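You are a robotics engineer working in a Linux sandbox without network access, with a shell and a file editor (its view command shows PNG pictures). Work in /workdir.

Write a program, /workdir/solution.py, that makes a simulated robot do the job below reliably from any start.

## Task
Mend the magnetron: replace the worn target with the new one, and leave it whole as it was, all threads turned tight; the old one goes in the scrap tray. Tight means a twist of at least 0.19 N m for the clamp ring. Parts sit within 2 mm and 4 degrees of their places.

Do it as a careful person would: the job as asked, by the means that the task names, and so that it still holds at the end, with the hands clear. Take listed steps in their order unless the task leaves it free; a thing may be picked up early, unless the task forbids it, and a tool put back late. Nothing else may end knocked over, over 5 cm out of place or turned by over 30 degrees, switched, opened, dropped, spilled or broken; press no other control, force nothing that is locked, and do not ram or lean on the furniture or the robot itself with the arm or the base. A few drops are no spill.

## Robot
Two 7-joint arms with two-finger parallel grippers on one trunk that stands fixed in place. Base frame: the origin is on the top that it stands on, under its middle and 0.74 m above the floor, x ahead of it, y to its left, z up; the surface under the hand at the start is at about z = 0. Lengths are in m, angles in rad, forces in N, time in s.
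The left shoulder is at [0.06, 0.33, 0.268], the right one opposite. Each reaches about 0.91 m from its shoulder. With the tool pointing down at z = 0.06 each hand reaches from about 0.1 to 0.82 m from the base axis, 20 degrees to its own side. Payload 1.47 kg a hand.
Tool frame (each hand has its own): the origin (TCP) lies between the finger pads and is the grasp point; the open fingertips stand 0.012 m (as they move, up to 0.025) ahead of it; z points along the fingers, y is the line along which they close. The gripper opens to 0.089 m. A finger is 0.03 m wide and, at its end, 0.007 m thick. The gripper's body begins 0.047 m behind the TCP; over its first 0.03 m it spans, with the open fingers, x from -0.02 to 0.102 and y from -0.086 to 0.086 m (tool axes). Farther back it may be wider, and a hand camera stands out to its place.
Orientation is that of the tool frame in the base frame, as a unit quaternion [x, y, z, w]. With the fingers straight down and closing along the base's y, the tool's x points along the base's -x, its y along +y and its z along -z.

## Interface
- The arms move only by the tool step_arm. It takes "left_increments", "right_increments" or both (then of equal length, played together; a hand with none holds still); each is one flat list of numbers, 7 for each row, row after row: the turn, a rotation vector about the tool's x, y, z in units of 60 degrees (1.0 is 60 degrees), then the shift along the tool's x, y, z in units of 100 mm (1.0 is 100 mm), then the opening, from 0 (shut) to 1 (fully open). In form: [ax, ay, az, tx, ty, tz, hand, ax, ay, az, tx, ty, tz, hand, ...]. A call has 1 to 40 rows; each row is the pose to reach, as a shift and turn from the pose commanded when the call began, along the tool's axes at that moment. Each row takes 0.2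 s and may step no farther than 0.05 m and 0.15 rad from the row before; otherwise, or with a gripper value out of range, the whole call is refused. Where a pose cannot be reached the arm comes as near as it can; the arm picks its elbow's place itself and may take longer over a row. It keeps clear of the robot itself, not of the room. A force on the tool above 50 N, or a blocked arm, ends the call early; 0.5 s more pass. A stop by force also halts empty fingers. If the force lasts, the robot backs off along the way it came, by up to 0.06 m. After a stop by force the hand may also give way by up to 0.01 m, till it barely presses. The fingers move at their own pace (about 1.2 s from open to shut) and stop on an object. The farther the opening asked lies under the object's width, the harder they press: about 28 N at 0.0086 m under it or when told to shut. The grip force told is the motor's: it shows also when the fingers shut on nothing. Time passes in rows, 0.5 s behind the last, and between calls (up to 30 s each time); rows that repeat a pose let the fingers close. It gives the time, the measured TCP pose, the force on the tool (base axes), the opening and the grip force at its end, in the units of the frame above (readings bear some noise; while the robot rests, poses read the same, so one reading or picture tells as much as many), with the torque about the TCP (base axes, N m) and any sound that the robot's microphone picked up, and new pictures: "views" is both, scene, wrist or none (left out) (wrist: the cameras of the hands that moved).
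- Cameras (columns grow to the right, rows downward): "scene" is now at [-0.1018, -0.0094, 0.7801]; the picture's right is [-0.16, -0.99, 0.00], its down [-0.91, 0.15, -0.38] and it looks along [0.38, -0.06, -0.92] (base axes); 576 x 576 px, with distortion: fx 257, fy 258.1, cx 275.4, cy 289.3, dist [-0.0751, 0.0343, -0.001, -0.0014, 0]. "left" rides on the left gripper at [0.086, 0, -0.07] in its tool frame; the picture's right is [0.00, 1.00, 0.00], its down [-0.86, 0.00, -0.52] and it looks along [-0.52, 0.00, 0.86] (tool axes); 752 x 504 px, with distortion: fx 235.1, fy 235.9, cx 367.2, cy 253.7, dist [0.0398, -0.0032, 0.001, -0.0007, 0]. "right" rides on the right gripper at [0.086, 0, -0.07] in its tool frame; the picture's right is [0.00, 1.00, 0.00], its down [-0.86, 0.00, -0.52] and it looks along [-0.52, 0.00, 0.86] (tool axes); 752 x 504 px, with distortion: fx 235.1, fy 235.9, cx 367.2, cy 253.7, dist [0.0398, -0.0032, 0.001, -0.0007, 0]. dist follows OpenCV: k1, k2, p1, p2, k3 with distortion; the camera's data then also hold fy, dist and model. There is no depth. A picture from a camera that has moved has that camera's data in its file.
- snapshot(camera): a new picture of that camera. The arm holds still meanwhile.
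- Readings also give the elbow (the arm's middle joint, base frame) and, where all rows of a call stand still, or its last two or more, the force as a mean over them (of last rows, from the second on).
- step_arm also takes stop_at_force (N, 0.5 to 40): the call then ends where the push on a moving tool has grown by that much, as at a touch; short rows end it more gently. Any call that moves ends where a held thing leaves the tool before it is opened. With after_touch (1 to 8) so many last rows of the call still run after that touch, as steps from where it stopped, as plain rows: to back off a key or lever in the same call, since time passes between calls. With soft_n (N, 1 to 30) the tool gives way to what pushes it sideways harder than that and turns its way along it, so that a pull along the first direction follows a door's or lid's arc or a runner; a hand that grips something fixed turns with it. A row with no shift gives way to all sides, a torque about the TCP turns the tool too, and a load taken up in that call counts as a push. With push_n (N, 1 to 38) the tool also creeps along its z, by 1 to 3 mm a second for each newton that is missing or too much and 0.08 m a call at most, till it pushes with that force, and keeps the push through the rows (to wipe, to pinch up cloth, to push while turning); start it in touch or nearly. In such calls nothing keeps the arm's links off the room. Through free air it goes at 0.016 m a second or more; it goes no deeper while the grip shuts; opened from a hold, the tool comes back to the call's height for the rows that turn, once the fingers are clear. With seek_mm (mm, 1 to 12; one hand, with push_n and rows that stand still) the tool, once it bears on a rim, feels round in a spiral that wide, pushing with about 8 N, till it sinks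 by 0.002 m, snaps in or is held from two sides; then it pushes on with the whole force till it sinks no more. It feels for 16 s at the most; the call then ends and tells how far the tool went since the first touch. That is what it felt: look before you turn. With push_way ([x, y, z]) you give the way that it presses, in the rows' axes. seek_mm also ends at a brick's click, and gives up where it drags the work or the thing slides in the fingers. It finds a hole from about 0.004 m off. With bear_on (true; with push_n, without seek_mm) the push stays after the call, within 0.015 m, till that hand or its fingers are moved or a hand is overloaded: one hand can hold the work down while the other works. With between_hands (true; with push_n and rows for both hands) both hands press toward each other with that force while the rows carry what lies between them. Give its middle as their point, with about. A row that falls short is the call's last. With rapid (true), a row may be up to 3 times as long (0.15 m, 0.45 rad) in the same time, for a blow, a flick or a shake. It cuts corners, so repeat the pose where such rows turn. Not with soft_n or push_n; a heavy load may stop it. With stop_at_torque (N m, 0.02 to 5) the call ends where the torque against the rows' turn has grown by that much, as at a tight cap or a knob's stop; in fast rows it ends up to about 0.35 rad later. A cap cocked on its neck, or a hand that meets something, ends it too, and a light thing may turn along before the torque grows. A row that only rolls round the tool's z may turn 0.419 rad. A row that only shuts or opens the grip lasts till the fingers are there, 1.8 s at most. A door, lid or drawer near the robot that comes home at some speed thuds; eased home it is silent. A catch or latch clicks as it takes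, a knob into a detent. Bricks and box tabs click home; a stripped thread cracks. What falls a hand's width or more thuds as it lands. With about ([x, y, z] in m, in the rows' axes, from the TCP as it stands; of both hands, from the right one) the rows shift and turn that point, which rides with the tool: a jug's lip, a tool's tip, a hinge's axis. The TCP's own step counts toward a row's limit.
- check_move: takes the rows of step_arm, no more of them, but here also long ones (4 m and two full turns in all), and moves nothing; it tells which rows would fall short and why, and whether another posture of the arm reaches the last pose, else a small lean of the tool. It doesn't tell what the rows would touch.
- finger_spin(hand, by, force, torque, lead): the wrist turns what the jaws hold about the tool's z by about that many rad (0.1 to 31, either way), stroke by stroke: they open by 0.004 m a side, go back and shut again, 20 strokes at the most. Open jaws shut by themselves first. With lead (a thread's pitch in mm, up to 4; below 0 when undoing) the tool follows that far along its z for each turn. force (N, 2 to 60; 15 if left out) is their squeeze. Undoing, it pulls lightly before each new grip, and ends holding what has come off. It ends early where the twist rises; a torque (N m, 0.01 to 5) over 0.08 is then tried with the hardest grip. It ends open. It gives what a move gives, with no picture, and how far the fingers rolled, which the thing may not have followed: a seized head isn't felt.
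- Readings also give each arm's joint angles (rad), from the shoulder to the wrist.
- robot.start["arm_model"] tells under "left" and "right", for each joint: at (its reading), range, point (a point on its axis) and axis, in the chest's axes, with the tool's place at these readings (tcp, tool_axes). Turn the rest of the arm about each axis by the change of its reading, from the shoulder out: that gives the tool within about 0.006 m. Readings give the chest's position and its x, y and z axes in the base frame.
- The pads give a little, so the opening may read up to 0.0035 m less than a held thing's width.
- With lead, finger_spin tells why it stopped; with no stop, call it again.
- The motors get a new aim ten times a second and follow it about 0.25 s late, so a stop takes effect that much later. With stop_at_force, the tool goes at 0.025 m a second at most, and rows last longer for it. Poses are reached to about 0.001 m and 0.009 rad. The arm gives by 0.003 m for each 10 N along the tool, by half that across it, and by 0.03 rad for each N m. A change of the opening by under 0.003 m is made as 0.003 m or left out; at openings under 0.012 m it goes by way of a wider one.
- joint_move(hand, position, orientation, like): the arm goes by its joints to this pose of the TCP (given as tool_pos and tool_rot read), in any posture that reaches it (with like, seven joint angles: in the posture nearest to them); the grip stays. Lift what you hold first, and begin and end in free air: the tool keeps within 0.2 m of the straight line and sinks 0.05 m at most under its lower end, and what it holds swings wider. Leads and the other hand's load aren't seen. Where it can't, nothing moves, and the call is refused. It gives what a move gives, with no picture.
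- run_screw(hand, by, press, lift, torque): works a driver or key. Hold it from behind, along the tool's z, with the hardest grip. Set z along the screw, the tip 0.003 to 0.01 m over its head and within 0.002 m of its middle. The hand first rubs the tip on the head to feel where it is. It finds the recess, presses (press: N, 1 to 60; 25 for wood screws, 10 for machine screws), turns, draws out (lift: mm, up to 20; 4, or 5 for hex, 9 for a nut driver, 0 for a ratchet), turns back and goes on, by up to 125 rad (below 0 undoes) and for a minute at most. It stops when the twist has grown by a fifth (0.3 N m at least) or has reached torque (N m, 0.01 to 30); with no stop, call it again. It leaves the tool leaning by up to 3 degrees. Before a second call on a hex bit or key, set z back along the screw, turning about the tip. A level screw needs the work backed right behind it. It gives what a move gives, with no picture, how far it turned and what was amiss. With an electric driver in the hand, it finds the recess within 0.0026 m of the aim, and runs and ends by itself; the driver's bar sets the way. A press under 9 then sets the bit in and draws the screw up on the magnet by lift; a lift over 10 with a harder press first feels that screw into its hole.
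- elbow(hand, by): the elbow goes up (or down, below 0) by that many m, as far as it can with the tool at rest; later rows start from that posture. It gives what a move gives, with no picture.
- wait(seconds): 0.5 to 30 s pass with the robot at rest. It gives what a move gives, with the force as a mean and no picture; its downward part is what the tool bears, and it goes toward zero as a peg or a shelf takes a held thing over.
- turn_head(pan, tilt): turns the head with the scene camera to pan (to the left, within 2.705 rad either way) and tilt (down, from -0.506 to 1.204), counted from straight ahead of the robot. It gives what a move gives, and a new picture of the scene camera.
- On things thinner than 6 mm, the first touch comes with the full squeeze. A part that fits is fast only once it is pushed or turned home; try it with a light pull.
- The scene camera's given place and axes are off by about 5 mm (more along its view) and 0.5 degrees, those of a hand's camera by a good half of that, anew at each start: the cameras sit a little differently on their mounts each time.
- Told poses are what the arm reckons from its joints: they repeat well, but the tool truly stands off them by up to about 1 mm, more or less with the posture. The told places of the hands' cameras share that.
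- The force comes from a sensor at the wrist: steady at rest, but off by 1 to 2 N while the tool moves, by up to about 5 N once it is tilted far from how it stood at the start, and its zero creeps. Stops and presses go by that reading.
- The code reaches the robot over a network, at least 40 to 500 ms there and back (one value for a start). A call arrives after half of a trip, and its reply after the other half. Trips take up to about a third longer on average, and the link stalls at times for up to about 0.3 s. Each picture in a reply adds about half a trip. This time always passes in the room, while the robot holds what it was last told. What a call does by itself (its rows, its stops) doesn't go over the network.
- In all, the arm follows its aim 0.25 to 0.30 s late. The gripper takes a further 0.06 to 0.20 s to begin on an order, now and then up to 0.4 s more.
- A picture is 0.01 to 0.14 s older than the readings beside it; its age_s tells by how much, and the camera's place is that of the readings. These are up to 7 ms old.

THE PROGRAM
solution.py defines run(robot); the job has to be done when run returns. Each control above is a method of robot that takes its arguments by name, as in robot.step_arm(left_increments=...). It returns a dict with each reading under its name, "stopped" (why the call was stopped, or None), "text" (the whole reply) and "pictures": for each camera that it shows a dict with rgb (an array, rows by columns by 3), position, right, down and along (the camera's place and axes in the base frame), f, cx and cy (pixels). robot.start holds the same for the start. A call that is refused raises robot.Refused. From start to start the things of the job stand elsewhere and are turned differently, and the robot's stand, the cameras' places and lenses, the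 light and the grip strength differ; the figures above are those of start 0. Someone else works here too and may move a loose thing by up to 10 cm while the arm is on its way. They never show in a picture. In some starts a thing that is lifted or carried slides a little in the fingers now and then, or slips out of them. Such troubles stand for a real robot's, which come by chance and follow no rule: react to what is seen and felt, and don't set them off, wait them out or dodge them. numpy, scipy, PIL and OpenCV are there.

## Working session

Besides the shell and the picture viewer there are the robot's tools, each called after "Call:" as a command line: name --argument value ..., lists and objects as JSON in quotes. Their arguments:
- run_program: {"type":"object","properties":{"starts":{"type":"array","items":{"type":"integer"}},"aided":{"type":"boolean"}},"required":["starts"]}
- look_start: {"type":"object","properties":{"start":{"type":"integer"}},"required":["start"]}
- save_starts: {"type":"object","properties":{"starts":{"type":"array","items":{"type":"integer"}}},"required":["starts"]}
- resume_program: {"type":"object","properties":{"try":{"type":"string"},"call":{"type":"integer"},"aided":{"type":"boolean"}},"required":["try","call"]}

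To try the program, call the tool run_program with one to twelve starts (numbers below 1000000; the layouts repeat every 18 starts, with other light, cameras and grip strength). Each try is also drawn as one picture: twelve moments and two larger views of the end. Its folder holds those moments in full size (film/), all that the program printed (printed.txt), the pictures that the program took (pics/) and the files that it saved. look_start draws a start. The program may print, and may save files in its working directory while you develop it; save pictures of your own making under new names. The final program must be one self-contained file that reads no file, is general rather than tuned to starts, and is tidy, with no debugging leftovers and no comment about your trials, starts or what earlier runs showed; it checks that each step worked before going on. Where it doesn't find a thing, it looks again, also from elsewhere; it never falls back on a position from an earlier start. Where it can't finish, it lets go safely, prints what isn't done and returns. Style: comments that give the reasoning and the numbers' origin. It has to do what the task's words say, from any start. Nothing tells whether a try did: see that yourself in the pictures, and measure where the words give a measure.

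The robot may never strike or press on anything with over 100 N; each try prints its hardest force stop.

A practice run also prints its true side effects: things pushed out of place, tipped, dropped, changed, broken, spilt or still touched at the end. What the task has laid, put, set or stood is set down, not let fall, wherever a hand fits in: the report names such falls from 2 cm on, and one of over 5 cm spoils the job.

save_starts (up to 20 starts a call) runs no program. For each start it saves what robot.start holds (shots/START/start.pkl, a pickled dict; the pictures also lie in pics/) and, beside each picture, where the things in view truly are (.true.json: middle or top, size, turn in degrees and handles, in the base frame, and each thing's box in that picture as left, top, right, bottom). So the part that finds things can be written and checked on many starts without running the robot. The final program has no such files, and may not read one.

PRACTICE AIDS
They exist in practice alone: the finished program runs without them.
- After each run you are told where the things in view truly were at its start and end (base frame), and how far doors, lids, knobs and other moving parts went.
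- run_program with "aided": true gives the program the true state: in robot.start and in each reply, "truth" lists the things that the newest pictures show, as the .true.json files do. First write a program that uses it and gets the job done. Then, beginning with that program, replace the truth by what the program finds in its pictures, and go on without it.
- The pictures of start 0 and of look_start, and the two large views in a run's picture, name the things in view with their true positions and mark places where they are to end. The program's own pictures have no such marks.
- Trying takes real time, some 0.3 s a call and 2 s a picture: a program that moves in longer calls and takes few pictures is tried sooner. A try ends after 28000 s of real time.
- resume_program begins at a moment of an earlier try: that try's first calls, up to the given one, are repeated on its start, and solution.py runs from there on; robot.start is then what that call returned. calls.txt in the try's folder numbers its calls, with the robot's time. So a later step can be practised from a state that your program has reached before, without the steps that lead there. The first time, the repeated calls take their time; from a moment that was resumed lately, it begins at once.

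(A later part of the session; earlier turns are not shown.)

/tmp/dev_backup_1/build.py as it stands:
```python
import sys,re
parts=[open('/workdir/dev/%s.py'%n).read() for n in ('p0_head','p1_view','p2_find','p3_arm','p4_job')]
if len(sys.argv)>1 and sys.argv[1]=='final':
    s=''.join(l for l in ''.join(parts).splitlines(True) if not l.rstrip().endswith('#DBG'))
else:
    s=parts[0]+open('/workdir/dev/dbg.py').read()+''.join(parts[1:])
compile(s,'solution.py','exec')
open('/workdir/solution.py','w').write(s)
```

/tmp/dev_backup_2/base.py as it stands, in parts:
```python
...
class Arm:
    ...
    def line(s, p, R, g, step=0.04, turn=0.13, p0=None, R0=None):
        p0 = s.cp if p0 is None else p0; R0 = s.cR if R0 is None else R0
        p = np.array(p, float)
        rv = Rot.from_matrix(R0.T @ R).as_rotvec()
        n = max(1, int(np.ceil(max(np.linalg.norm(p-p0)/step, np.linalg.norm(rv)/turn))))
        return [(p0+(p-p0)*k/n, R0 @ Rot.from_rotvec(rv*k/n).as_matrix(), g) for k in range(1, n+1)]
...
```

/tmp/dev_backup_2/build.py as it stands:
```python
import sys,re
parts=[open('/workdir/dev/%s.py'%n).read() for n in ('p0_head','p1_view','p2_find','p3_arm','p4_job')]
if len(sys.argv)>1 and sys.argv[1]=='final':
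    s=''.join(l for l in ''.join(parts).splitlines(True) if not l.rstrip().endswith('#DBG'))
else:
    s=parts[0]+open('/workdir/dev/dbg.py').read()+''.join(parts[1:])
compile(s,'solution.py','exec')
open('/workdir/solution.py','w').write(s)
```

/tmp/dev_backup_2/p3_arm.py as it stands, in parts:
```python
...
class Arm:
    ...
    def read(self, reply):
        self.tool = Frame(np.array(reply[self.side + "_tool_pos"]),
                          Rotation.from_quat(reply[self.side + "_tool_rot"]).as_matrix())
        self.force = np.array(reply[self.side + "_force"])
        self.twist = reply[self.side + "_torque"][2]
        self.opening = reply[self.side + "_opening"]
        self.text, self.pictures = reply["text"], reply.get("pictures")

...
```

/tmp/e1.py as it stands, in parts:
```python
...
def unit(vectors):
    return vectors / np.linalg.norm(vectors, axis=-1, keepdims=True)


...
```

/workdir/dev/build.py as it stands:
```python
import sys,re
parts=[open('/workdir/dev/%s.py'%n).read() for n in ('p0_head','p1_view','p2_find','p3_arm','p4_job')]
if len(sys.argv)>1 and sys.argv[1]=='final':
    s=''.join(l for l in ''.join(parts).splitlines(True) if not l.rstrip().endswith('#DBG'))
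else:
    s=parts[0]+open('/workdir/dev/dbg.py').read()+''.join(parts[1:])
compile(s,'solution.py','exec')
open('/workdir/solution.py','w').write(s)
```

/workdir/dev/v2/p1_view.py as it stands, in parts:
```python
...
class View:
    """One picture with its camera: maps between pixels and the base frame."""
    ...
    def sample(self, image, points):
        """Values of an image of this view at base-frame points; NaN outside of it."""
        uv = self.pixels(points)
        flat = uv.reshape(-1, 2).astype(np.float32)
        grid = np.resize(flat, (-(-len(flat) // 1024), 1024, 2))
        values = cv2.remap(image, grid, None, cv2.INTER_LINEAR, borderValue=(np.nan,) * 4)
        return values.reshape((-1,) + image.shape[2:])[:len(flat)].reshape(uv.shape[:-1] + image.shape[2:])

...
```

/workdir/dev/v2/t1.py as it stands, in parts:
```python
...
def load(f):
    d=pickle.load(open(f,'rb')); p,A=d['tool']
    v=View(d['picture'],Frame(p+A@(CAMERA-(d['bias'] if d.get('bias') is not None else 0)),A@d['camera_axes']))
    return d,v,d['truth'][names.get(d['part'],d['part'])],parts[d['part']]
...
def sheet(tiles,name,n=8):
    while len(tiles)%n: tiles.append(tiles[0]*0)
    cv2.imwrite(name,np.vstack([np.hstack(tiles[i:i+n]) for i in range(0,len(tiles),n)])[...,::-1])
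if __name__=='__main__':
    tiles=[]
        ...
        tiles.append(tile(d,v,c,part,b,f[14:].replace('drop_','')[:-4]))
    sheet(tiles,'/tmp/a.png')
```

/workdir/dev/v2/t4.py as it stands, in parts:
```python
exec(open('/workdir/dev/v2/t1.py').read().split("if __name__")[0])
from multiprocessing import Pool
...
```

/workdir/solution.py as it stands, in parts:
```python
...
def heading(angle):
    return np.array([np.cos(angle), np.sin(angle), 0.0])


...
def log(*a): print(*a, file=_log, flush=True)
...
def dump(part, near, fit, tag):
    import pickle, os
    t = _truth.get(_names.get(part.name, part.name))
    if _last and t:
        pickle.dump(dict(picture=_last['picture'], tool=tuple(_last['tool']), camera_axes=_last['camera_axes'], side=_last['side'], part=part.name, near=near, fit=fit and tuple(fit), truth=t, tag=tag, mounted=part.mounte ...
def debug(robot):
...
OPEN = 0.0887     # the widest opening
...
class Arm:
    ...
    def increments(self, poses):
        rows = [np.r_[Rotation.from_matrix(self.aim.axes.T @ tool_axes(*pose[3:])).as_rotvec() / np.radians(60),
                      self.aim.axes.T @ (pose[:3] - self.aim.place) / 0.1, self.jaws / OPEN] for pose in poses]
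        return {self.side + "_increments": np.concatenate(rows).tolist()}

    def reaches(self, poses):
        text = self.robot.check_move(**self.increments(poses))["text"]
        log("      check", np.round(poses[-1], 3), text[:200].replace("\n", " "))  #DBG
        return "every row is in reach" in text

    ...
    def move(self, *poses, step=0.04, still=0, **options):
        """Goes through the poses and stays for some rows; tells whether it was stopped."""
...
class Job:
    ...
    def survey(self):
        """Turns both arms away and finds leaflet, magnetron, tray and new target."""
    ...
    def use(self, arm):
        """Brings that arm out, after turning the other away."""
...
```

```bash
cd /workdir && grep -B5 "ENDED Trouble('no way')" runs/018_start13/log.txt | cut -c1-260 | head -14; grep -h "off by\|proud\|   gap\|pushes\|turned\|twist" runs/016_start{8,10}/log.txt runs/017_start{2,4}/log.txt | cut -c1-100
cat > dev/exp_geo.py <<'EOF'

def run(robot):
    import pickle
    debug(robot)
    job = Job(robot)
    job.survey(); job.use(job.main); arm = job.arm
    s = np.sign(arm.base[1])
    n = 0
    for op in (OPEN, 0.058):
        for pose in ([0.27, 0.12 * s, 0.50, -1.0 * s, -1.2], [0.2, 0.05 * s, 0.3, 0.0, 0.0], [0.2, 0.05 * s, 0.3, -1.57 * s, 0.0], [0.3, 0.0, 0.45, 0.0, -1.0]):
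            if op != OPEN and n > 4: break
            pose = np.array(pose)
            if not arm.reaches([pose]): n += 1; continue
            arm.jaws = op; arm.move(pose, still=3)
            sc = robot.turn_head(pan=0.0, tilt=1.0)["pictures"]["scene"]
            pickle.dump(dict(picture=sc, tool=tuple(arm.tool), op=op), open('geo_%d.pkl' % n, 'wb')); n += 1
    for r, ang in ((0.33, 0.3), (0.40, 0.6), (0.47, 0.9), (0.55, 1.05), (0.62, 1.15)):
        out = -s * ang; spot = arm.base + r * heading(out)
        arm.move(np.r_[spot[:2], 0.3, 0.6 * out, 0.0])
        for lean in (np.radians(30), np.radians(-60)):
            row = []
            for d in range(-180, 181, 30):
                yaw = out + np.radians(d)
                t = robot.check_move(**arm.increments([np.r_[spot[:2], 0.2, 0.5 * yaw + 0.3 * out, 0], np.r_[spot[:2], 0.12, yaw, 0], np.r_[spot[:2], 0.09, yaw, lean], np.r_[spot[:2], 0.025, yaw, lean]]))["text"]
                row.append('%d:%s' % (d, 'OK' if 'every row' in t else 'body' if 'body' in t else 'j' + t.split('joint ')[1][0] if 'joint ' in t else 'far'))
            log('GRID', r, round(np.degrees(lean)), *row)
EOF
python3 dev/build.py && cat dev/exp_geo.py >> solution.py
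```

```text
      #154 t=341.6 r [283.6 153.   25.8] e [0.4 0.1 0.1] yaw 150 tilt [-0.2 -0.2] F [-0.1 -0.1  0.3] Tz 0.0 op 0.0488 26.6 
      #155 t=343.8 r [283.4 152.7  41.8] e [ 0.2 -0.2  0.1] yaw 150 tilt [-0.2 -0.2] F [ 0.2 -0.5 -0.5] Tz -0.01 op 0.0488 27.4  HELD ring [-0.9 -0.3  6.8] tilt 0
      check [ 0.15   0.2    0.19  -0.785  0.   ] right hand would fall short: row 7 (row 7: joint 7 at its end (1 is at the shoulder); short by 0.003 m and 0.279 rad; another posture of the arm reaches the last pose)
      check [ 0.15   0.2    0.19  -0.785  0.   ] right hand would fall short: row 7 (row 7: joint 7 at its end (1 is at the shoulder); short by 0.003 m and 0.262 rad; another posture of the arm reaches the last pose)
      check [ 0.15   0.2    0.19  -0.785  0.   ] right hand would fall short: row 5 (row 5: joint 7 at its end (1 is at the shoulder); short by 0.011 m and 0.279 rad; another posture of the arm reaches the last pose)
ENDED Trouble('no way')
--
      #201 t=423.5 r [269.8  43.4  27.4] e [-0.   0.2  0.2] yaw 150 tilt [-0.  -0.1] F [ 0.4 -0.3  0.7] Tz -0.01 op 0.0381 27.2 
      #202 t=425.7 r [269.8  43.1  43.2] e [-0.  -0.1 -0. ] yaw 150 tilt [0. 0.] F [ 0.3 -0.3 -0.7] Tz -0.01 op 0.0381 27.1  HELD worn target [-2.5  0.1 17.2] tilt 180
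      check [ 0.15   0.2    0.19  -0.785  0.   ] right hand would fall short: row 3 (row 3: joint 7 at its end (1 is at the shoulder); short by 0.003 m and 0.262 rad; another posture of the arm reaches the last pose)
      check [ 0.15   0.2    0.19  -0.785  0.   ] right hand would fall short: row 3 (row 3: joint 7 at its end (1 is at the shoulder); short by 0.003 m and 0.279 rad; another posture of the arm reaches the last pose)
      check [ 0.15   0.2    0.19  -0.785  0.   ] right hand would fall short: row 2 (row 2: joint 7 at its end (1 is at the shoulder); short by 0.012 m and 0.262 rad; another posture of the arm reaches the last pose)
ENDED Trouble('no way')
   gap -0.8
   pushes [4.7 5.3 2.4 6.6]
   target off by [1.1 0.9 0.1]
   gap 1.6
   turned 120.00000000000001 TRUE@229 ring [0.15, -0.2, 0.124] yaw 4.0 tilt 0
   turned 240.00000000000003 TRUE@233 ring [0.15, -0.2, 0.123] yaw -115.0 tilt 0
   turned 360.00000000000006 TRUE@237 ring [0.15, -0.2, 0.123] yaw 125.0 tilt 0
   turned 480.00000000000006 TRUE@241 ring [0.15, -0.2, 0.123] yaw 4.0 tilt 0
   turned 600.0000000000001 TRUE@245 ring [0.15, -0.2, 0.122] yaw -116.0 tilt 0
   turned 720.0000000000002 TRUE@249 ring [0.15, -0.2, 0.122] yaw 124.0 tilt 0
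   turned 840.0000000000002 TRUE@253 ring [0.15, -0.2, 0.122] yaw 5.0 tilt 0
   turned 960.0000000000003 TRUE@257 ring [0.15, -0.2, 0.121] yaw -116.0 tilt 0
   turned 1061.7922616434853 TRUE@261 ring [0.15, -0.2, 0.121] yaw 143.0 tilt 0
   ring off by [ 0.4 -0.1 -0.1]
   gap -0.8
   shield proud by 1.1
   shield proud by -0.2
      check [ 0.105 -0.219  0.047 -0.785  0.   ] left hand would fall short: row 2, 3 (row 2: the ar
      check [ 0.105 -0.219  0.047 -1.178  0.   ] left hand would fall short: row 3 (row 3: the arm w
      check [ 0.105 -0.219  0.047 -0.393  0.   ] left hand would fall short: row 2, 3 (row 2: the ar
      check [ 0.105 -0.219  0.047 -1.571  0.   ] left hand would fall short: row 2, 3 (row 2: the ar
      check [ 0.105 -0.219  0.047  0.     0.   ] left hand would fall short: row 2, 3 (row 2: the ar
      check [ 0.105 -0.219  0.047 -1.963  0.   ] left hand would fall short: row 2, 3 (row 2: joint 
      check [ 0.105 -0.219  0.047 -0.785  0.   ] left hand would fall short: row 2, 3 (row 2: the ar
      check [ 0.105 -0.219  0.047 -1.178  0.   ] left hand would fall short: row 3 (row 3: the arm w
      check [ 0.105 -0.219  0.047 -0.393  0.   ] left hand would fall short: row 2, 3 (row 2: the ar
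      check [ 0.105 -0.219  0.047 -1.571  0.   ] left hand would fall short: row 2, 3 (row 2: the ar
      check [ 0.105 -0.219  0.047  0.     0.   ] left hand would fall short: row 2, 3 (row 2: the ar
      check [ 0.105 -0.219  0.047 -1.963  0.   ] left hand would fall short: row 2, 3 (row 2: joint 
      check [ 0.099 -0.214  0.047 -1.178  0.   ] left hand would fall short: row 3 (row 3: the arm w
      check [ 0.099 -0.214  0.047 -0.393  0.   ] left hand would fall short: row 2, 3 (row 2: the ar
      check [ 0.099 -0.214  0.047 -1.571  0.   ] left hand would fall short: row 2, 3 (row 2: the ar
      check [ 0.099 -0.214  0.047  0.     0.   ] left hand would fall short: row 2, 3 (row 2: the ar
      check [ 0.099 -0.214  0.047 -1.963  0.   ] left hand would fall short: row 2, 3 (row 2: the ar
      check [ 0.099 -0.214  0.047 -1.178  0.   ] left hand would fall short: row 3 (row 3: the arm w
      check [ 0.099 -0.214  0.047 -0.393  0.   ] left hand would fall short: row 2, 3 (row 2: the ar
      check [ 0.099 -0.214  0.047 -1.571  0.   ] left hand would fall short: row 2, 3 (row 2: the ar
      check [ 0.099 -0.214  0.047  0.     0.   ] left hand would fall short: row 2, 3 (row 2: the ar
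      check [ 0.099 -0.214  0.047 -1.963  0.   ] left hand would fall short: row 2, 3 (row 2: the ar
      check [ 0.11  -0.223  0.047 -0.785  0.   ] left hand would fall short: row 2, 3 (row 2: the ar
      check [ 0.11  -0.223  0.047 -0.785  0.   ] left hand would fall short: row 2, 3 (row 2: the ar
      check [ 0.098 -0.218  0.046 -0.785  0.   ] left hand would fall short: row 1, 2 (row 1: the ar
      check [ 0.098 -0.218  0.046 -1.178  0.   ] left hand would fall short: row 1, 2 (row 1: the ar
      check [ 0.098 -0.218  0.046 -0.393  0.   ] left hand would fall short: row 1, 2 (row 1: the ar
      check [ 0.098 -0.218  0.046 -1.571  0.   ] left hand would fall short: row 1, 2 (row 1: the ar
      check [ 0.098 -0.218  0.046  0.     0.   ] left hand would fall short: row 1, 2 (row 1: the ar
      check [ 0.098 -0.218  0.046 -1.963  0.   ] left hand would fall short: row 1, 2 (row 1: the ar
      check [ 0.098 -0.218  0.046  0.393  0.   ] left hand would fall short: row 1, 2 (row 1: the ar
      check [ 0.098 -0.218  0.046 -2.356  0.   ] left hand would fall short: row 1, 2 (row 1: the ar
      check [ 0.098 -0.218  0.046  0.785  0.   ] left hand would fall short: row 1, 2 (row 1: the ar
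      check [ 0.098 -0.218  0.046 -0.785  0.   ] left hand would fall short: row 1, 2 (row 1: the ar
      check [ 0.098 -0.218  0.046 -1.178  0.   ] left hand would fall short: row 1, 2 (row 1: the ar
      check [ 0.098 -0.218  0.046 -0.393  0.   ] left hand would fall short: row 1, 2 (row 1: the ar
      check [ 0.098 -0.218  0.046 -1.571  0.   ] left hand would fall short: row 1, 2 (row 1: the ar
      check [ 0.098 -0.218  0.046  0.     0.   ] left hand would fall short: row 1, 2 (row 1: the ar
      check [ 0.098 -0.218  0.046 -1.963  0.   ] left hand would fall short: row 1, 2 (row 1: the ar
      check [ 0.098 -0.218  0.046  0.393  0.   ] left hand would fall short: row 1, 2 (row 1: the ar
      check [ 0.098 -0.218  0.046 -2.356  0.   ] left hand would fall short: row 1, 2 (row 1: the ar
      check [ 0.098 -0.218  0.046  0.785  0.   ] left hand would fall short: row 1, 2 (row 1: the ar
      check [ 0.101 -0.221  0.047 -0.785  0.2  ] left hand would fall short: row 1, 2 (row 1: the ar
      check [ 0.1   -0.222  0.047 -1.178  0.2  ] left hand would fall short: row 1, 2 (row 1: the ar
      check [ 0.102 -0.219  0.047 -0.393  0.2  ] left hand would fall short: row 1, 2 (row 1: the ar
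      check [ 0.103 -0.218  0.047  0.     0.2  ] left hand would fall short: row 1, 2 (row 1: the ar
      check [ 0.101 -0.224  0.048 -1.178  0.3  ] left hand would fall short: row 1, 2 (row 1: the ar
      check [ 0.105 -0.22   0.048 -0.393  0.3  ] left hand would fall short: row 1, 2 (row 1: the ar
      check [ 0.105 -0.218  0.048  0.     0.3  ] left hand would fall short: row 1, 2 (row 1: the ar
      check [ 0.098 -0.218  0.046 -1.178  0.   ] left hand would fall short: row 2, 3 (row 2: the ar
      check [ 0.098 -0.218  0.046 -1.571  0.   ] left hand would fall short: row 2, 3 (row 2: the ar
      check [ 0.098 -0.218  0.046 -2.356  0.   ] left hand would fall short: row 2, 3 (row 2: the ar
      check [ 0.098 -0.218  0.046  0.785  0.   ] left hand would fall short: row 2, 3 (row 2: the ar
      check [ 0.098 -0.218  0.046 -1.178  0.   ] left hand would fall short: row 2, 3 (row 2: the ar
      check [ 0.098 -0.218  0.046 -1.571  0.   ] left hand would fall short: row 2, 3 (row 2: the ar
      check [ 0.098 -0.218  0.046 -2.356  0.   ] left hand would fall short: row 2, 3 (row 2: the ar
      check [ 0.098 -0.218  0.046  0.785  0.   ] left hand would fall short: row 2, 3 (row 2: the ar
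      check [ 0.1   -0.222  0.047 -1.178  0.2  ] left hand would fall short: row 2, 3 (row 2: the ar
      check [ 0.1   -0.222  0.047 -1.178  0.2  ] left hand would fall short: row 2, 3 (row 2: the ar
   gap 0.6
   pushes [7.8 7.  5.1 4.4]
   target off by [2.3 1.4 0.9]
   gap 2.6
   turned 120.00000000000001 TRUE@399 ring [0.15, 0.0, 0.124] yaw -135.0 tilt 0
   turned 240.00000000000003 TRUE@403 ring [0.15, 0.0, 0.123] yaw 105.0 tilt 0
   turned 360.00000000000006 TRUE@407 ring [0.15, 0.0, 0.123] yaw -15.0 tilt 0
   turned 480.00000000000006 TRUE@411 ring [0.15, 0.0, 0.123] yaw -135.0 tilt 0
   turned 600.0000000000001 TRUE@415 ring [0.15, 0.0, 0.122] yaw 106.0 tilt 0
   turned 720.0000000000002 TRUE@419 ring [0.15, 0.0, 0.122] yaw -14.0 tilt 0
   turned 840.0000000000002 TRUE@423 ring [0.15, 0.0, 0.122] yaw -134.0 tilt 0
   turned 960.0000000000003 TRUE@427 ring [0.15, 0.0, 0.121] yaw 107.0 tilt 0
   turned 1066.2604550523229 TRUE@431 ring [0.15, 0.0, 0.121] yaw 0.0 tilt 0
   ring off by [ 0.2 -0.   0.4]
   gap -0.0
   shield proud by 0.8
   shield proud by 0.0
      check [ 0.216 -0.363  0.042 -0.785  0.   ] left hand would fall short: row 4, 5 (row 4: the ar
      check [ 0.216 -0.363  0.042 -0.785  0.   ] left hand would fall short: row 2, 3 (row 2: the ar
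      check [ 0.216 -0.363  0.042 -0.785  0.   ] left hand would fall short: row 2, 3 (row 2: the ar
      check [ 0.216 -0.363  0.042 -1.047  0.   ] left hand would fall short: row 4, 5 (row 4: the ar
      check [ 0.216 -0.363  0.042 -1.047  0.   ] left hand would fall short: row 2, 3 (row 2: the ar
      check [ 0.216 -0.363  0.042 -1.047  0.   ] left hand would fall short: row 2, 3 (row 2: the ar
      check [ 0.216 -0.363  0.042 -0.524  0.   ] left hand would fall short: row 4, 5 (row 4: the ar
      check [ 0.216 -0.363  0.042 -0.524  0.   ] left hand would fall short: row 2, 3 (row 2: the ar
      check [ 0.216 -0.363  0.042 -0.524  0.   ] left hand would fall short: row 2, 3 (row 2: the ar
      check [ 0.216 -0.363  0.042 -1.309  0.   ] left hand would fall short: row 4, 5 (row 4: the ar
      check [ 0.216 -0.363  0.042 -1.309  0.   ] left hand would fall short: row 2, 3 (row 2: the ar
      check [ 0.216 -0.363  0.042 -1.309  0.   ] left hand would fall short: row 2, 3 (row 2: the ar
      check [ 0.216 -0.363  0.042 -0.262  0.   ] left hand would fall short: row 4, 5 (row 4: the ar
      check [ 0.216 -0.363  0.042 -0.262  0.   ] left hand would fall short: row 2, 3 (row 2: the ar
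      check [ 0.216 -0.363  0.042 -0.262  0.   ] left hand would fall short: row 2, 3 (row 2: the ar
      check [ 0.216 -0.363  0.042 -1.571  0.   ] left hand would fall short: row 4, 5 (row 4: the ar
      check [ 0.216 -0.363  0.042 -1.571  0.   ] left hand would fall short: row 2, 3 (row 2: the ar
      check [ 0.216 -0.363  0.042 -1.571  0.   ] left hand would fall short: row 2, 3 (row 2: the ar
      check [ 0.216 -0.363  0.042  0.     0.   ] left hand would fall short: row 3, 4 (row 3: the ar
      check [ 0.216 -0.363  0.042  0.     0.   ] left hand would fall short: row 2, 3 (row 2: the ar
      check [ 0.216 -0.363  0.042  0.     0.   ] left hand would fall short: row 2, 3 (row 2: the ar
      check [ 0.216 -0.363  0.042 -1.833  0.   ] left hand would fall short: row 4, 5 (row 4: the ar
      check [ 0.216 -0.363  0.042 -1.833  0.   ] left hand would fall short: row 2, 3 (row 2: the ar
      check [ 0.216 -0.363  0.042 -1.833  0.   ] left hand would fall short: row 2, 3 (row 2: the ar
      check [ 0.216 -0.363  0.042  0.262  0.   ] left hand would fall short: row 3, 4 (row 3: the ar
      check [ 0.216 -0.363  0.042  0.262  0.   ] left hand would fall short: row 2, 3 (row 2: the ar
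      check [ 0.216 -0.363  0.042  0.262  0.   ] left hand would fall short: row 2, 3 (row 2: the ar
      check [ 0.216 -0.363  0.042 -2.094  0.   ] left hand would fall short: row 4, 5 (row 4: the ar
      check [ 0.216 -0.363  0.042 -2.094  0.   ] left hand would fall short: row 2, 3 (row 2: the ar
      check [ 0.216 -0.363  0.042 -2.094  0.   ] left hand would fall short: row 2, 3 (row 2: the ar
      check [ 0.216 -0.363  0.042  0.524  0.   ] left hand would fall short: row 4, 5 (row 4: the ar
      check [ 0.216 -0.363  0.042  0.524  0.   ] left hand would fall short: row 2, 3 (row 2: the ar
      check [ 0.216 -0.363  0.042  0.524  0.   ] left hand would fall short: row 2, 3 (row 2: the ar
      check [ 0.216 -0.363  0.042 -2.356  0.   ] left hand would fall short: row 4, 5 (row 4: the ar
      check [ 0.216 -0.363  0.042 -2.356  0.   ] left hand would fall short: row 2, 3 (row 2: the ar
      check [ 0.216 -0.363  0.042 -2.356  0.   ] left hand would fall short: row 2, 3 (row 2: the ar
      check [ 0.216 -0.363  0.042  0.785  0.   ] left hand would fall short: row 4, 5 (row 4: the ar
      check [ 0.216 -0.363  0.042  0.785  0.   ] left hand would fall short: row 2, 3 (row 2: the ar
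      check [ 0.216 -0.363  0.042  0.785  0.   ] left hand would fall short: row 2, 3 (row 2: the ar
      check [ 0.216 -0.363  0.042 -2.618  0.   ] left hand would fall short: row 4, 5 (row 4: the ar
      check [ 0.216 -0.363  0.042 -2.618  0.   ] left hand would fall short: row 2, 3 (row 2: the ar
      check [ 0.216 -0.363  0.042 -2.618  0.   ] left hand would fall short: row 2, 3 (row 2: the ar
      check [ 0.216 -0.363  0.042  1.047  0.   ] left hand would fall short: row 4, 5 (row 4: the ar
      check [ 0.216 -0.363  0.042  1.047  0.   ] left hand would fall short: row 2, 3 (row 2: the ar
      check [ 0.216 -0.363  0.042  1.047  0.   ] left hand would fall short: row 2, 3 (row 2: the ar
      check [ 0.216 -0.363  0.042 -2.88   0.   ] left hand would fall short: row 4, 5 (row 4: the ar
      check [ 0.216 -0.363  0.042 -2.88   0.   ] left hand would fall short: row 2, 3 (row 2: the ar
      check [ 0.216 -0.363  0.042 -2.88   0.   ] left hand would fall short: row 2, 3 (row 2: the ar
      check [ 0.216 -0.363  0.042 -3.142  0.   ] left hand would fall short: row 3, 4, 5 (row 3: the
      check [ 0.216 -0.363  0.042 -3.142  0.   ] left hand would fall short: row 2, 3 (row 2: the ar
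      check [ 0.216 -0.363  0.042 -3.142  0.   ] left hand would fall short: row 2, 3 (row 2: the ar
      check [ 0.216 -0.363  0.042 -3.927  0.   ] left hand would fall short: row 4, 5 (row 4: the ar
      check [ 0.216 -0.363  0.042 -3.927  0.   ] left hand would fall short: row 2, 3 (row 2: the ar
      check [ 0.216 -0.363  0.042 -3.927  0.   ] left hand would fall short: row 2, 3 (row 2: the ar
      check [ 0.216 -0.363  0.042  1.309  0.   ] left hand would fall short: row 4, 5 (row 4: the ar
      check [ 0.216 -0.363  0.042  1.309  0.   ] left hand would fall short: row 2, 3 (row 2: the ar
      check [ 0.216 -0.363  0.042  1.309  0.   ] left hand would fall short: row 2, 3 (row 2: the ar
      check [ 0.216 -0.363  0.042 -3.665  0.   ] left hand would fall short: row 4, 5 (row 4: the ar
      check [ 0.216 -0.363  0.042 -3.665  0.   ] left hand would fall short: row 2, 3 (row 2: the ar
      check [ 0.216 -0.363  0.042 -3.665  0.   ] left hand would fall short: row 2, 3 (row 2: the ar
      check [ 0.216 -0.363  0.042 -0.785  0.   ] left hand would fall short: row 4, 5 (row 4: the ar
      check [ 0.216 -0.363  0.042 -0.785  0.   ] left hand would fall short: row 2, 3 (row 2: the ar
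      check [ 0.216 -0.363  0.042 -0.785  0.   ] left hand would fall short: row 2, 3 (row 2: the ar
      check [ 0.216 -0.363  0.042 -1.047  0.   ] left hand would fall short: row 4, 5 (row 4: the ar
      check [ 0.216 -0.363  0.042 -1.047  0.   ] left hand would fall short: row 2, 3 (row 2: the ar
      check [ 0.216 -0.363  0.042 -1.047  0.   ] left hand would fall short: row 2, 3 (row 2: the ar
      check [ 0.216 -0.363  0.042 -0.524  0.   ] left hand would fall short: row 4, 5 (row 4: the ar
      check [ 0.216 -0.363  0.042 -0.524  0.   ] left hand would fall short: row 2, 3 (row 2: the ar
      check [ 0.216 -0.363  0.042 -0.524  0.   ] left hand would fall short: row 2, 3 (row 2: the ar
      check [ 0.216 -0.363  0.042 -1.309  0.   ] left hand would fall short: row 4, 5 (row 4: the ar
      check [ 0.216 -0.363  0.042 -1.309  0.   ] left hand would fall short: row 2, 3 (row 2: the ar
      check [ 0.216 -0.363  0.042 -1.309  0.   ] left hand would fall short: row 2, 3 (row 2: the ar
      check [ 0.216 -0.363  0.042 -0.262  0.   ] left hand would fall short: row 4, 5 (row 4: the ar
      check [ 0.216 -0.363  0.042 -0.262  0.   ] left hand would fall short: row 2, 3 (row 2: the ar
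      check [ 0.216 -0.363  0.042 -0.262  0.   ] left hand would fall short: row 2, 3 (row 2: the ar
      check [ 0.216 -0.363  0.042 -1.571  0.   ] left hand would fall short: row 4, 5 (row 4: the ar
      check [ 0.216 -0.363  0.042 -1.571  0.   ] left hand would fall short: row 2, 3 (row 2: the ar
      check [ 0.216 -0.363  0.042 -1.571  0.   ] left hand would fall short: row 2, 3 (row 2: the ar
      check [ 0.216 -0.363  0.042  0.     0.   ] left hand would fall short: row 3, 4 (row 3: the ar
      check [ 0.216 -0.363  0.042  0.     0.   ] left hand would fall short: row 2, 3 (row 2: the ar
      check [ 0.216 -0.363  0.042  0.     0.   ] left hand would fall short: row 2, 3 (row 2: the ar
      check [ 0.216 -0.363  0.042 -1.833  0.   ] left hand would fall short: row 4, 5 (row 4: the ar
      check [ 0.216 -0.363  0.042 -1.833  0.   ] left hand would fall short: row 2, 3 (row 2: the ar
      check [ 0.216 -0.363  0.042 -1.833  0.   ] left hand would fall short: row 2, 3 (row 2: the ar
      check [ 0.216 -0.363  0.042  0.262  0.   ] left hand would fall short: row 3, 4 (row 3: the ar
      check [ 0.216 -0.363  0.042  0.262  0.   ] left hand would fall short: row 2, 3 (row 2: the ar
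      check [ 0.216 -0.363  0.042  0.262  0.   ] left hand would fall short: row 2, 3 (row 2: the ar
      check [ 0.216 -0.363  0.042 -2.094  0.   ] left hand would fall short: row 4, 5 (row 4: the ar
      check [ 0.216 -0.363  0.042 -2.094  0.   ] left hand would fall short: row 2, 3 (row 2: the ar
      check [ 0.216 -0.363  0.042 -2.094  0.   ] left hand would fall short: row 2, 3 (row 2: the ar
      check [ 0.216 -0.363  0.042  0.524  0.   ] left hand would fall short: row 4, 5 (row 4: the ar
      check [ 0.216 -0.363  0.042  0.524  0.   ] left hand would fall short: row 2, 3 (row 2: the ar
      check [ 0.216 -0.363  0.042  0.524  0.   ] left hand would fall short: row 2, 3 (row 2: the ar
      check [ 0.216 -0.363  0.042 -2.356  0.   ] left hand would fall short: row 4, 5 (row 4: the ar
      check [ 0.216 -0.363  0.042 -2.356  0.   ] left hand would fall short: row 2, 3 (row 2: the ar
      check [ 0.216 -0.363  0.042 -2.356  0.   ] left hand would fall short: row 2, 3 (row 2: the ar
      check [ 0.216 -0.363  0.042  0.785  0.   ] left hand would fall short: row 4, 5 (row 4: the ar
      check [ 0.216 -0.363  0.042  0.785  0.   ] left hand would fall short: row 2, 3 (row 2: the ar
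      check [ 0.216 -0.363  0.042  0.785  0.   ] left hand would fall short: row 2, 3 (row 2: the ar
      check [ 0.216 -0.363  0.042 -2.618  0.   ] left hand would fall short: row 4, 5 (row 4: the ar
      check [ 0.216 -0.363  0.042 -2.618  0.   ] left hand would fall short: row 2, 3 (row 2: the ar
      check [ 0.216 -0.363  0.042 -2.618  0.   ] left hand would fall short: row 2, 3 (row 2: the ar
      check [ 0.216 -0.363  0.042  1.047  0.   ] left hand would fall short: row 4, 5 (row 4: the ar
      check [ 0.216 -0.363  0.042  1.047  0.   ] left hand would fall short: row 2, 3 (row 2: the ar
      check [ 0.216 -0.363  0.042  1.047  0.   ] left hand would fall short: row 2, 3 (row 2: the ar
      check [ 0.216 -0.363  0.042 -2.88   0.   ] left hand would fall short: row 4, 5 (row 4: the ar
      check [ 0.216 -0.363  0.042 -2.88   0.   ] left hand would fall short: row 2, 3 (row 2: the ar
      check [ 0.216 -0.363  0.042 -2.88   0.   ] left hand would fall short: row 2, 3 (row 2: the ar
      check [ 0.216 -0.363  0.042 -3.142  0.   ] left hand would fall short: row 3, 4, 5 (row 3: the
      check [ 0.216 -0.363  0.042 -3.142  0.   ] left hand would fall short: row 2, 3 (row 2: the ar
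      check [ 0.216 -0.363  0.042 -3.142  0.   ] left hand would fall short: row 2, 3 (row 2: the ar
      check [ 0.216 -0.363  0.042 -3.927  0.   ] left hand would fall short: row 4, 5 (row 4: the ar
      check [ 0.216 -0.363  0.042 -3.927  0.   ] left hand would fall short: row 2, 3 (row 2: the ar
      check [ 0.216 -0.363  0.042 -3.927  0.   ] left hand would fall short: row 2, 3 (row 2: the ar
      check [ 0.216 -0.363  0.042  1.309  0.   ] left hand would fall short: row 4, 5 (row 4: the ar
      check [ 0.216 -0.363  0.042  1.309  0.   ] left hand would fall short: row 2, 3 (row 2: the ar
      check [ 0.216 -0.363  0.042  1.309  0.   ] left hand would fall short: row 2, 3 (row 2: the ar
      check [ 0.216 -0.363  0.042 -3.665  0.   ] left hand would fall short: row 4, 5 (row 4: the ar
      check [ 0.216 -0.363  0.042 -3.665  0.   ] left hand would fall short: row 2, 3 (row 2: the ar
      check [ 0.216 -0.363  0.042 -3.665  0.   ] left hand would fall short: row 2, 3 (row 2: the ar
      check [ 0.219 -0.365  0.042 -0.524  0.15 ] left hand would fall short: row 4, 5 (row 4: the ar
      check [ 0.219 -0.365  0.042 -0.524  0.15 ] left hand would fall short: row 2, 3 (row 2: the ar
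      check [ 0.219 -0.365  0.042 -0.524  0.15 ] left hand would fall short: row 2, 3 (row 2: the ar
      check [ 0.22  -0.364  0.042 -0.262  0.15 ] left hand would fall short: row 4, 5 (row 4: the ar
      check [ 0.22  -0.364  0.042 -0.262  0.15 ] left hand would fall short: row 2, 3 (row 2: the ar
      check [ 0.22  -0.364  0.042 -0.262  0.15 ] left hand would fall short: row 2, 3 (row 2: the ar
   gap -0.6
   pushes [3.7 3.5 2.4 4.2]
   target off by [ 2.4 -0.4 -0.5]
   gap 2.1
   turned 1064.7710470547506 TRUE@398 ring [0.15, -0.2, 0.121] yaw -17.0 tilt 0
   twist 0.33999999999999997 TRUE@405 ring [0.15, -0.2, 0.121] yaw -31.0 tilt 0
   ring off by [-0.2  0.1  0. ]
   gap 0.9
   shield proud by 1.2
   shield proud by 0.0
   gap -1.0
   pushes [4.6 4.4 4.2 3.8]
   target off by [ 2.9  0.2 -1.4]
   gap 1.9
   turned 1062.0836397817775 TRUE@261 ring [0.15, 0.2, 0.121] yaw -17.0 tilt 0
   twist 0.30000000000000004 TRUE@266 ring [0.15, 0.2, 0.121] yaw -25.0 tilt 0
   ring off by [-0.2  0.   0.3]
   gap 2.0
   shield proud by 1.4
   shield proud by 0.4
```

Call:
run_program --starts '[1]' --aided true

```text
start 1: the program ran to its end; ended at 79 s after 163 calls; force stops 0; side effects: none; picture: runs/019_start1/film.png
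truly, at the start (base frame, m): new target middle [0.126, 0.045, 0.023], turned -64.0 degrees; clamp ring middle [0.15, 0.2, 0.121], turned -90.0 degrees; ground shield middle [0.15, 0.2, 0.11], turned -90.0 degrees; worn target middle [0.15, 0.2, 0.123], turned -90.0 degrees; scrap top [0.19, 0.44, 0.004], turned -90.0 degrees; leaflet middle [0.435, 0.263, 0.133], turned -77.0 degrees; scrap tray middle [0.19, 0.44, 0.011], turned -90.0 degrees
truly, at the end (base frame, m): new target middle [0.126, 0.045, 0.023], turned -64.0 degrees; clamp ring middle [0.15, 0.2, 0.121], turned -90.0 degrees; ground shield middle [0.15, 0.2, 0.11], turned -90.0 degrees; worn target middle [0.15, 0.2, 0.123], turned -90.0 degrees; scrap top [0.19, 0.44, 0.004], turned -90.0 degrees; leaflet middle [0.435, 0.263, 0.133], turned -77.0 degrees; scrap tray middle [0.19, 0.44, 0.011], turned -90.0 degrees; target rest middle [0.124, 0.044, 0.009], turned -64.0 degrees
```

```bash
cd /workdir && grep GRID runs/019_start1/log.txt; ls runs/019_start1/*.pkl; cat > /tmp/g.py <<'EOF'
exec(open('/workdir/dev/v2/t1.py').read().split("if __name__")[0])
tiles=[]
for f in sorted(glob.glob('runs/019_start1/geo_*.pkl')):
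    d=pickle.load(open(f,'rb')); v=View(d['picture']); p,A=d['tool']
    rgb=np.asarray(d['picture']['rgb'],np.float32)
    n=np.abs(A.T@unit(v.place-p)); 
    a=np.arange(-0.12,0.1201,0.0005); z=np.arange(-0.2,0.0401,0.0005)
    ax=1 if n[0]>n[1] else 0
    pts=p+a[None,:,None]*A[:,ax]+z[:,None,None]*A[:,2]
    im=np.nan_to_num(v.sample(rgb,pts)).astype(np.uint8).copy()
    for k in range(0,481,40):
        cv2.line(im,(k,0),(k,480),(255,0,0) if k==240 else (0,200,255),1); cv2.line(im,(0,k),(480,k),(255,0,0) if k==400 else (0,200,255),1)
    cv2.putText(im,'%s %s view %s'%(f[-9:],'xy'[ax],(A.T@unit(v.place-p)).round(2)),(2,15),0,0.5,(255,255,0),1); tiles.append(im)
sheet(tiles[:6],'/tmp/a.png',3)
EOF
python3 /tmp/g.py
```

```text
GRID 0.33 30 -180:OK -150:OK -120:OK -90:OK -60:OK -30:OK 0:OK 30:OK 60:OK 90:OK 120:OK 150:OK 180:OK
GRID 0.33 -60 -180:OK -150:OK -120:OK -90:OK -60:OK -30:OK 0:j5 30:OK 60:OK 90:OK 120:OK 150:OK 180:OK
GRID 0.4 30 -180:OK -150:OK -120:OK -90:OK -60:OK -30:OK 0:OK 30:OK 60:OK 90:OK 120:OK 150:OK 180:OK
GRID 0.4 -60 -180:OK -150:OK -120:OK -90:OK -60:OK -30:OK 0:OK 30:OK 60:OK 90:OK 120:OK 150:OK 180:OK
GRID 0.47 30 -180:OK -150:OK -120:OK -90:OK -60:OK -30:OK 0:OK 30:OK 60:OK 90:OK 120:OK 150:OK 180:OK
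GRID 0.47 -60 -180:OK -150:OK -120:OK -90:OK -60:OK -30:OK 0:OK 30:OK 60:OK 90:OK 120:OK 150:OK 180:OK
GRID 0.55 30 -180:OK -150:OK -120:OK -90:OK -60:OK -30:OK 0:OK 30:OK 60:OK 90:OK 120:OK 150:OK 180:OK
GRID 0.55 -60 -180:j7 -150:far -120:OK -90:OK -60:OK -30:OK 0:OK 30:OK 60:OK 90:OK 120:OK 150:far 180:j7
GRID 0.62 30 -180:OK -150:OK -120:OK -90:OK -60:OK -30:far 0:far 30:far 60:OK 90:OK 120:OK 150:OK 180:OK
GRID 0.62 -60 -180:j7 -150:far -120:far -90:far -60:OK -30:OK 0:OK 30:OK 60:OK 90:OK 120:far 150:far 180:j7
runs/019_start1/geo_0.pkl
runs/019_start1/geo_1.pkl
runs/019_start1/geo_2.pkl
runs/019_start1/geo_3.pkl
runs/019_start1/geo_4.pkl
```

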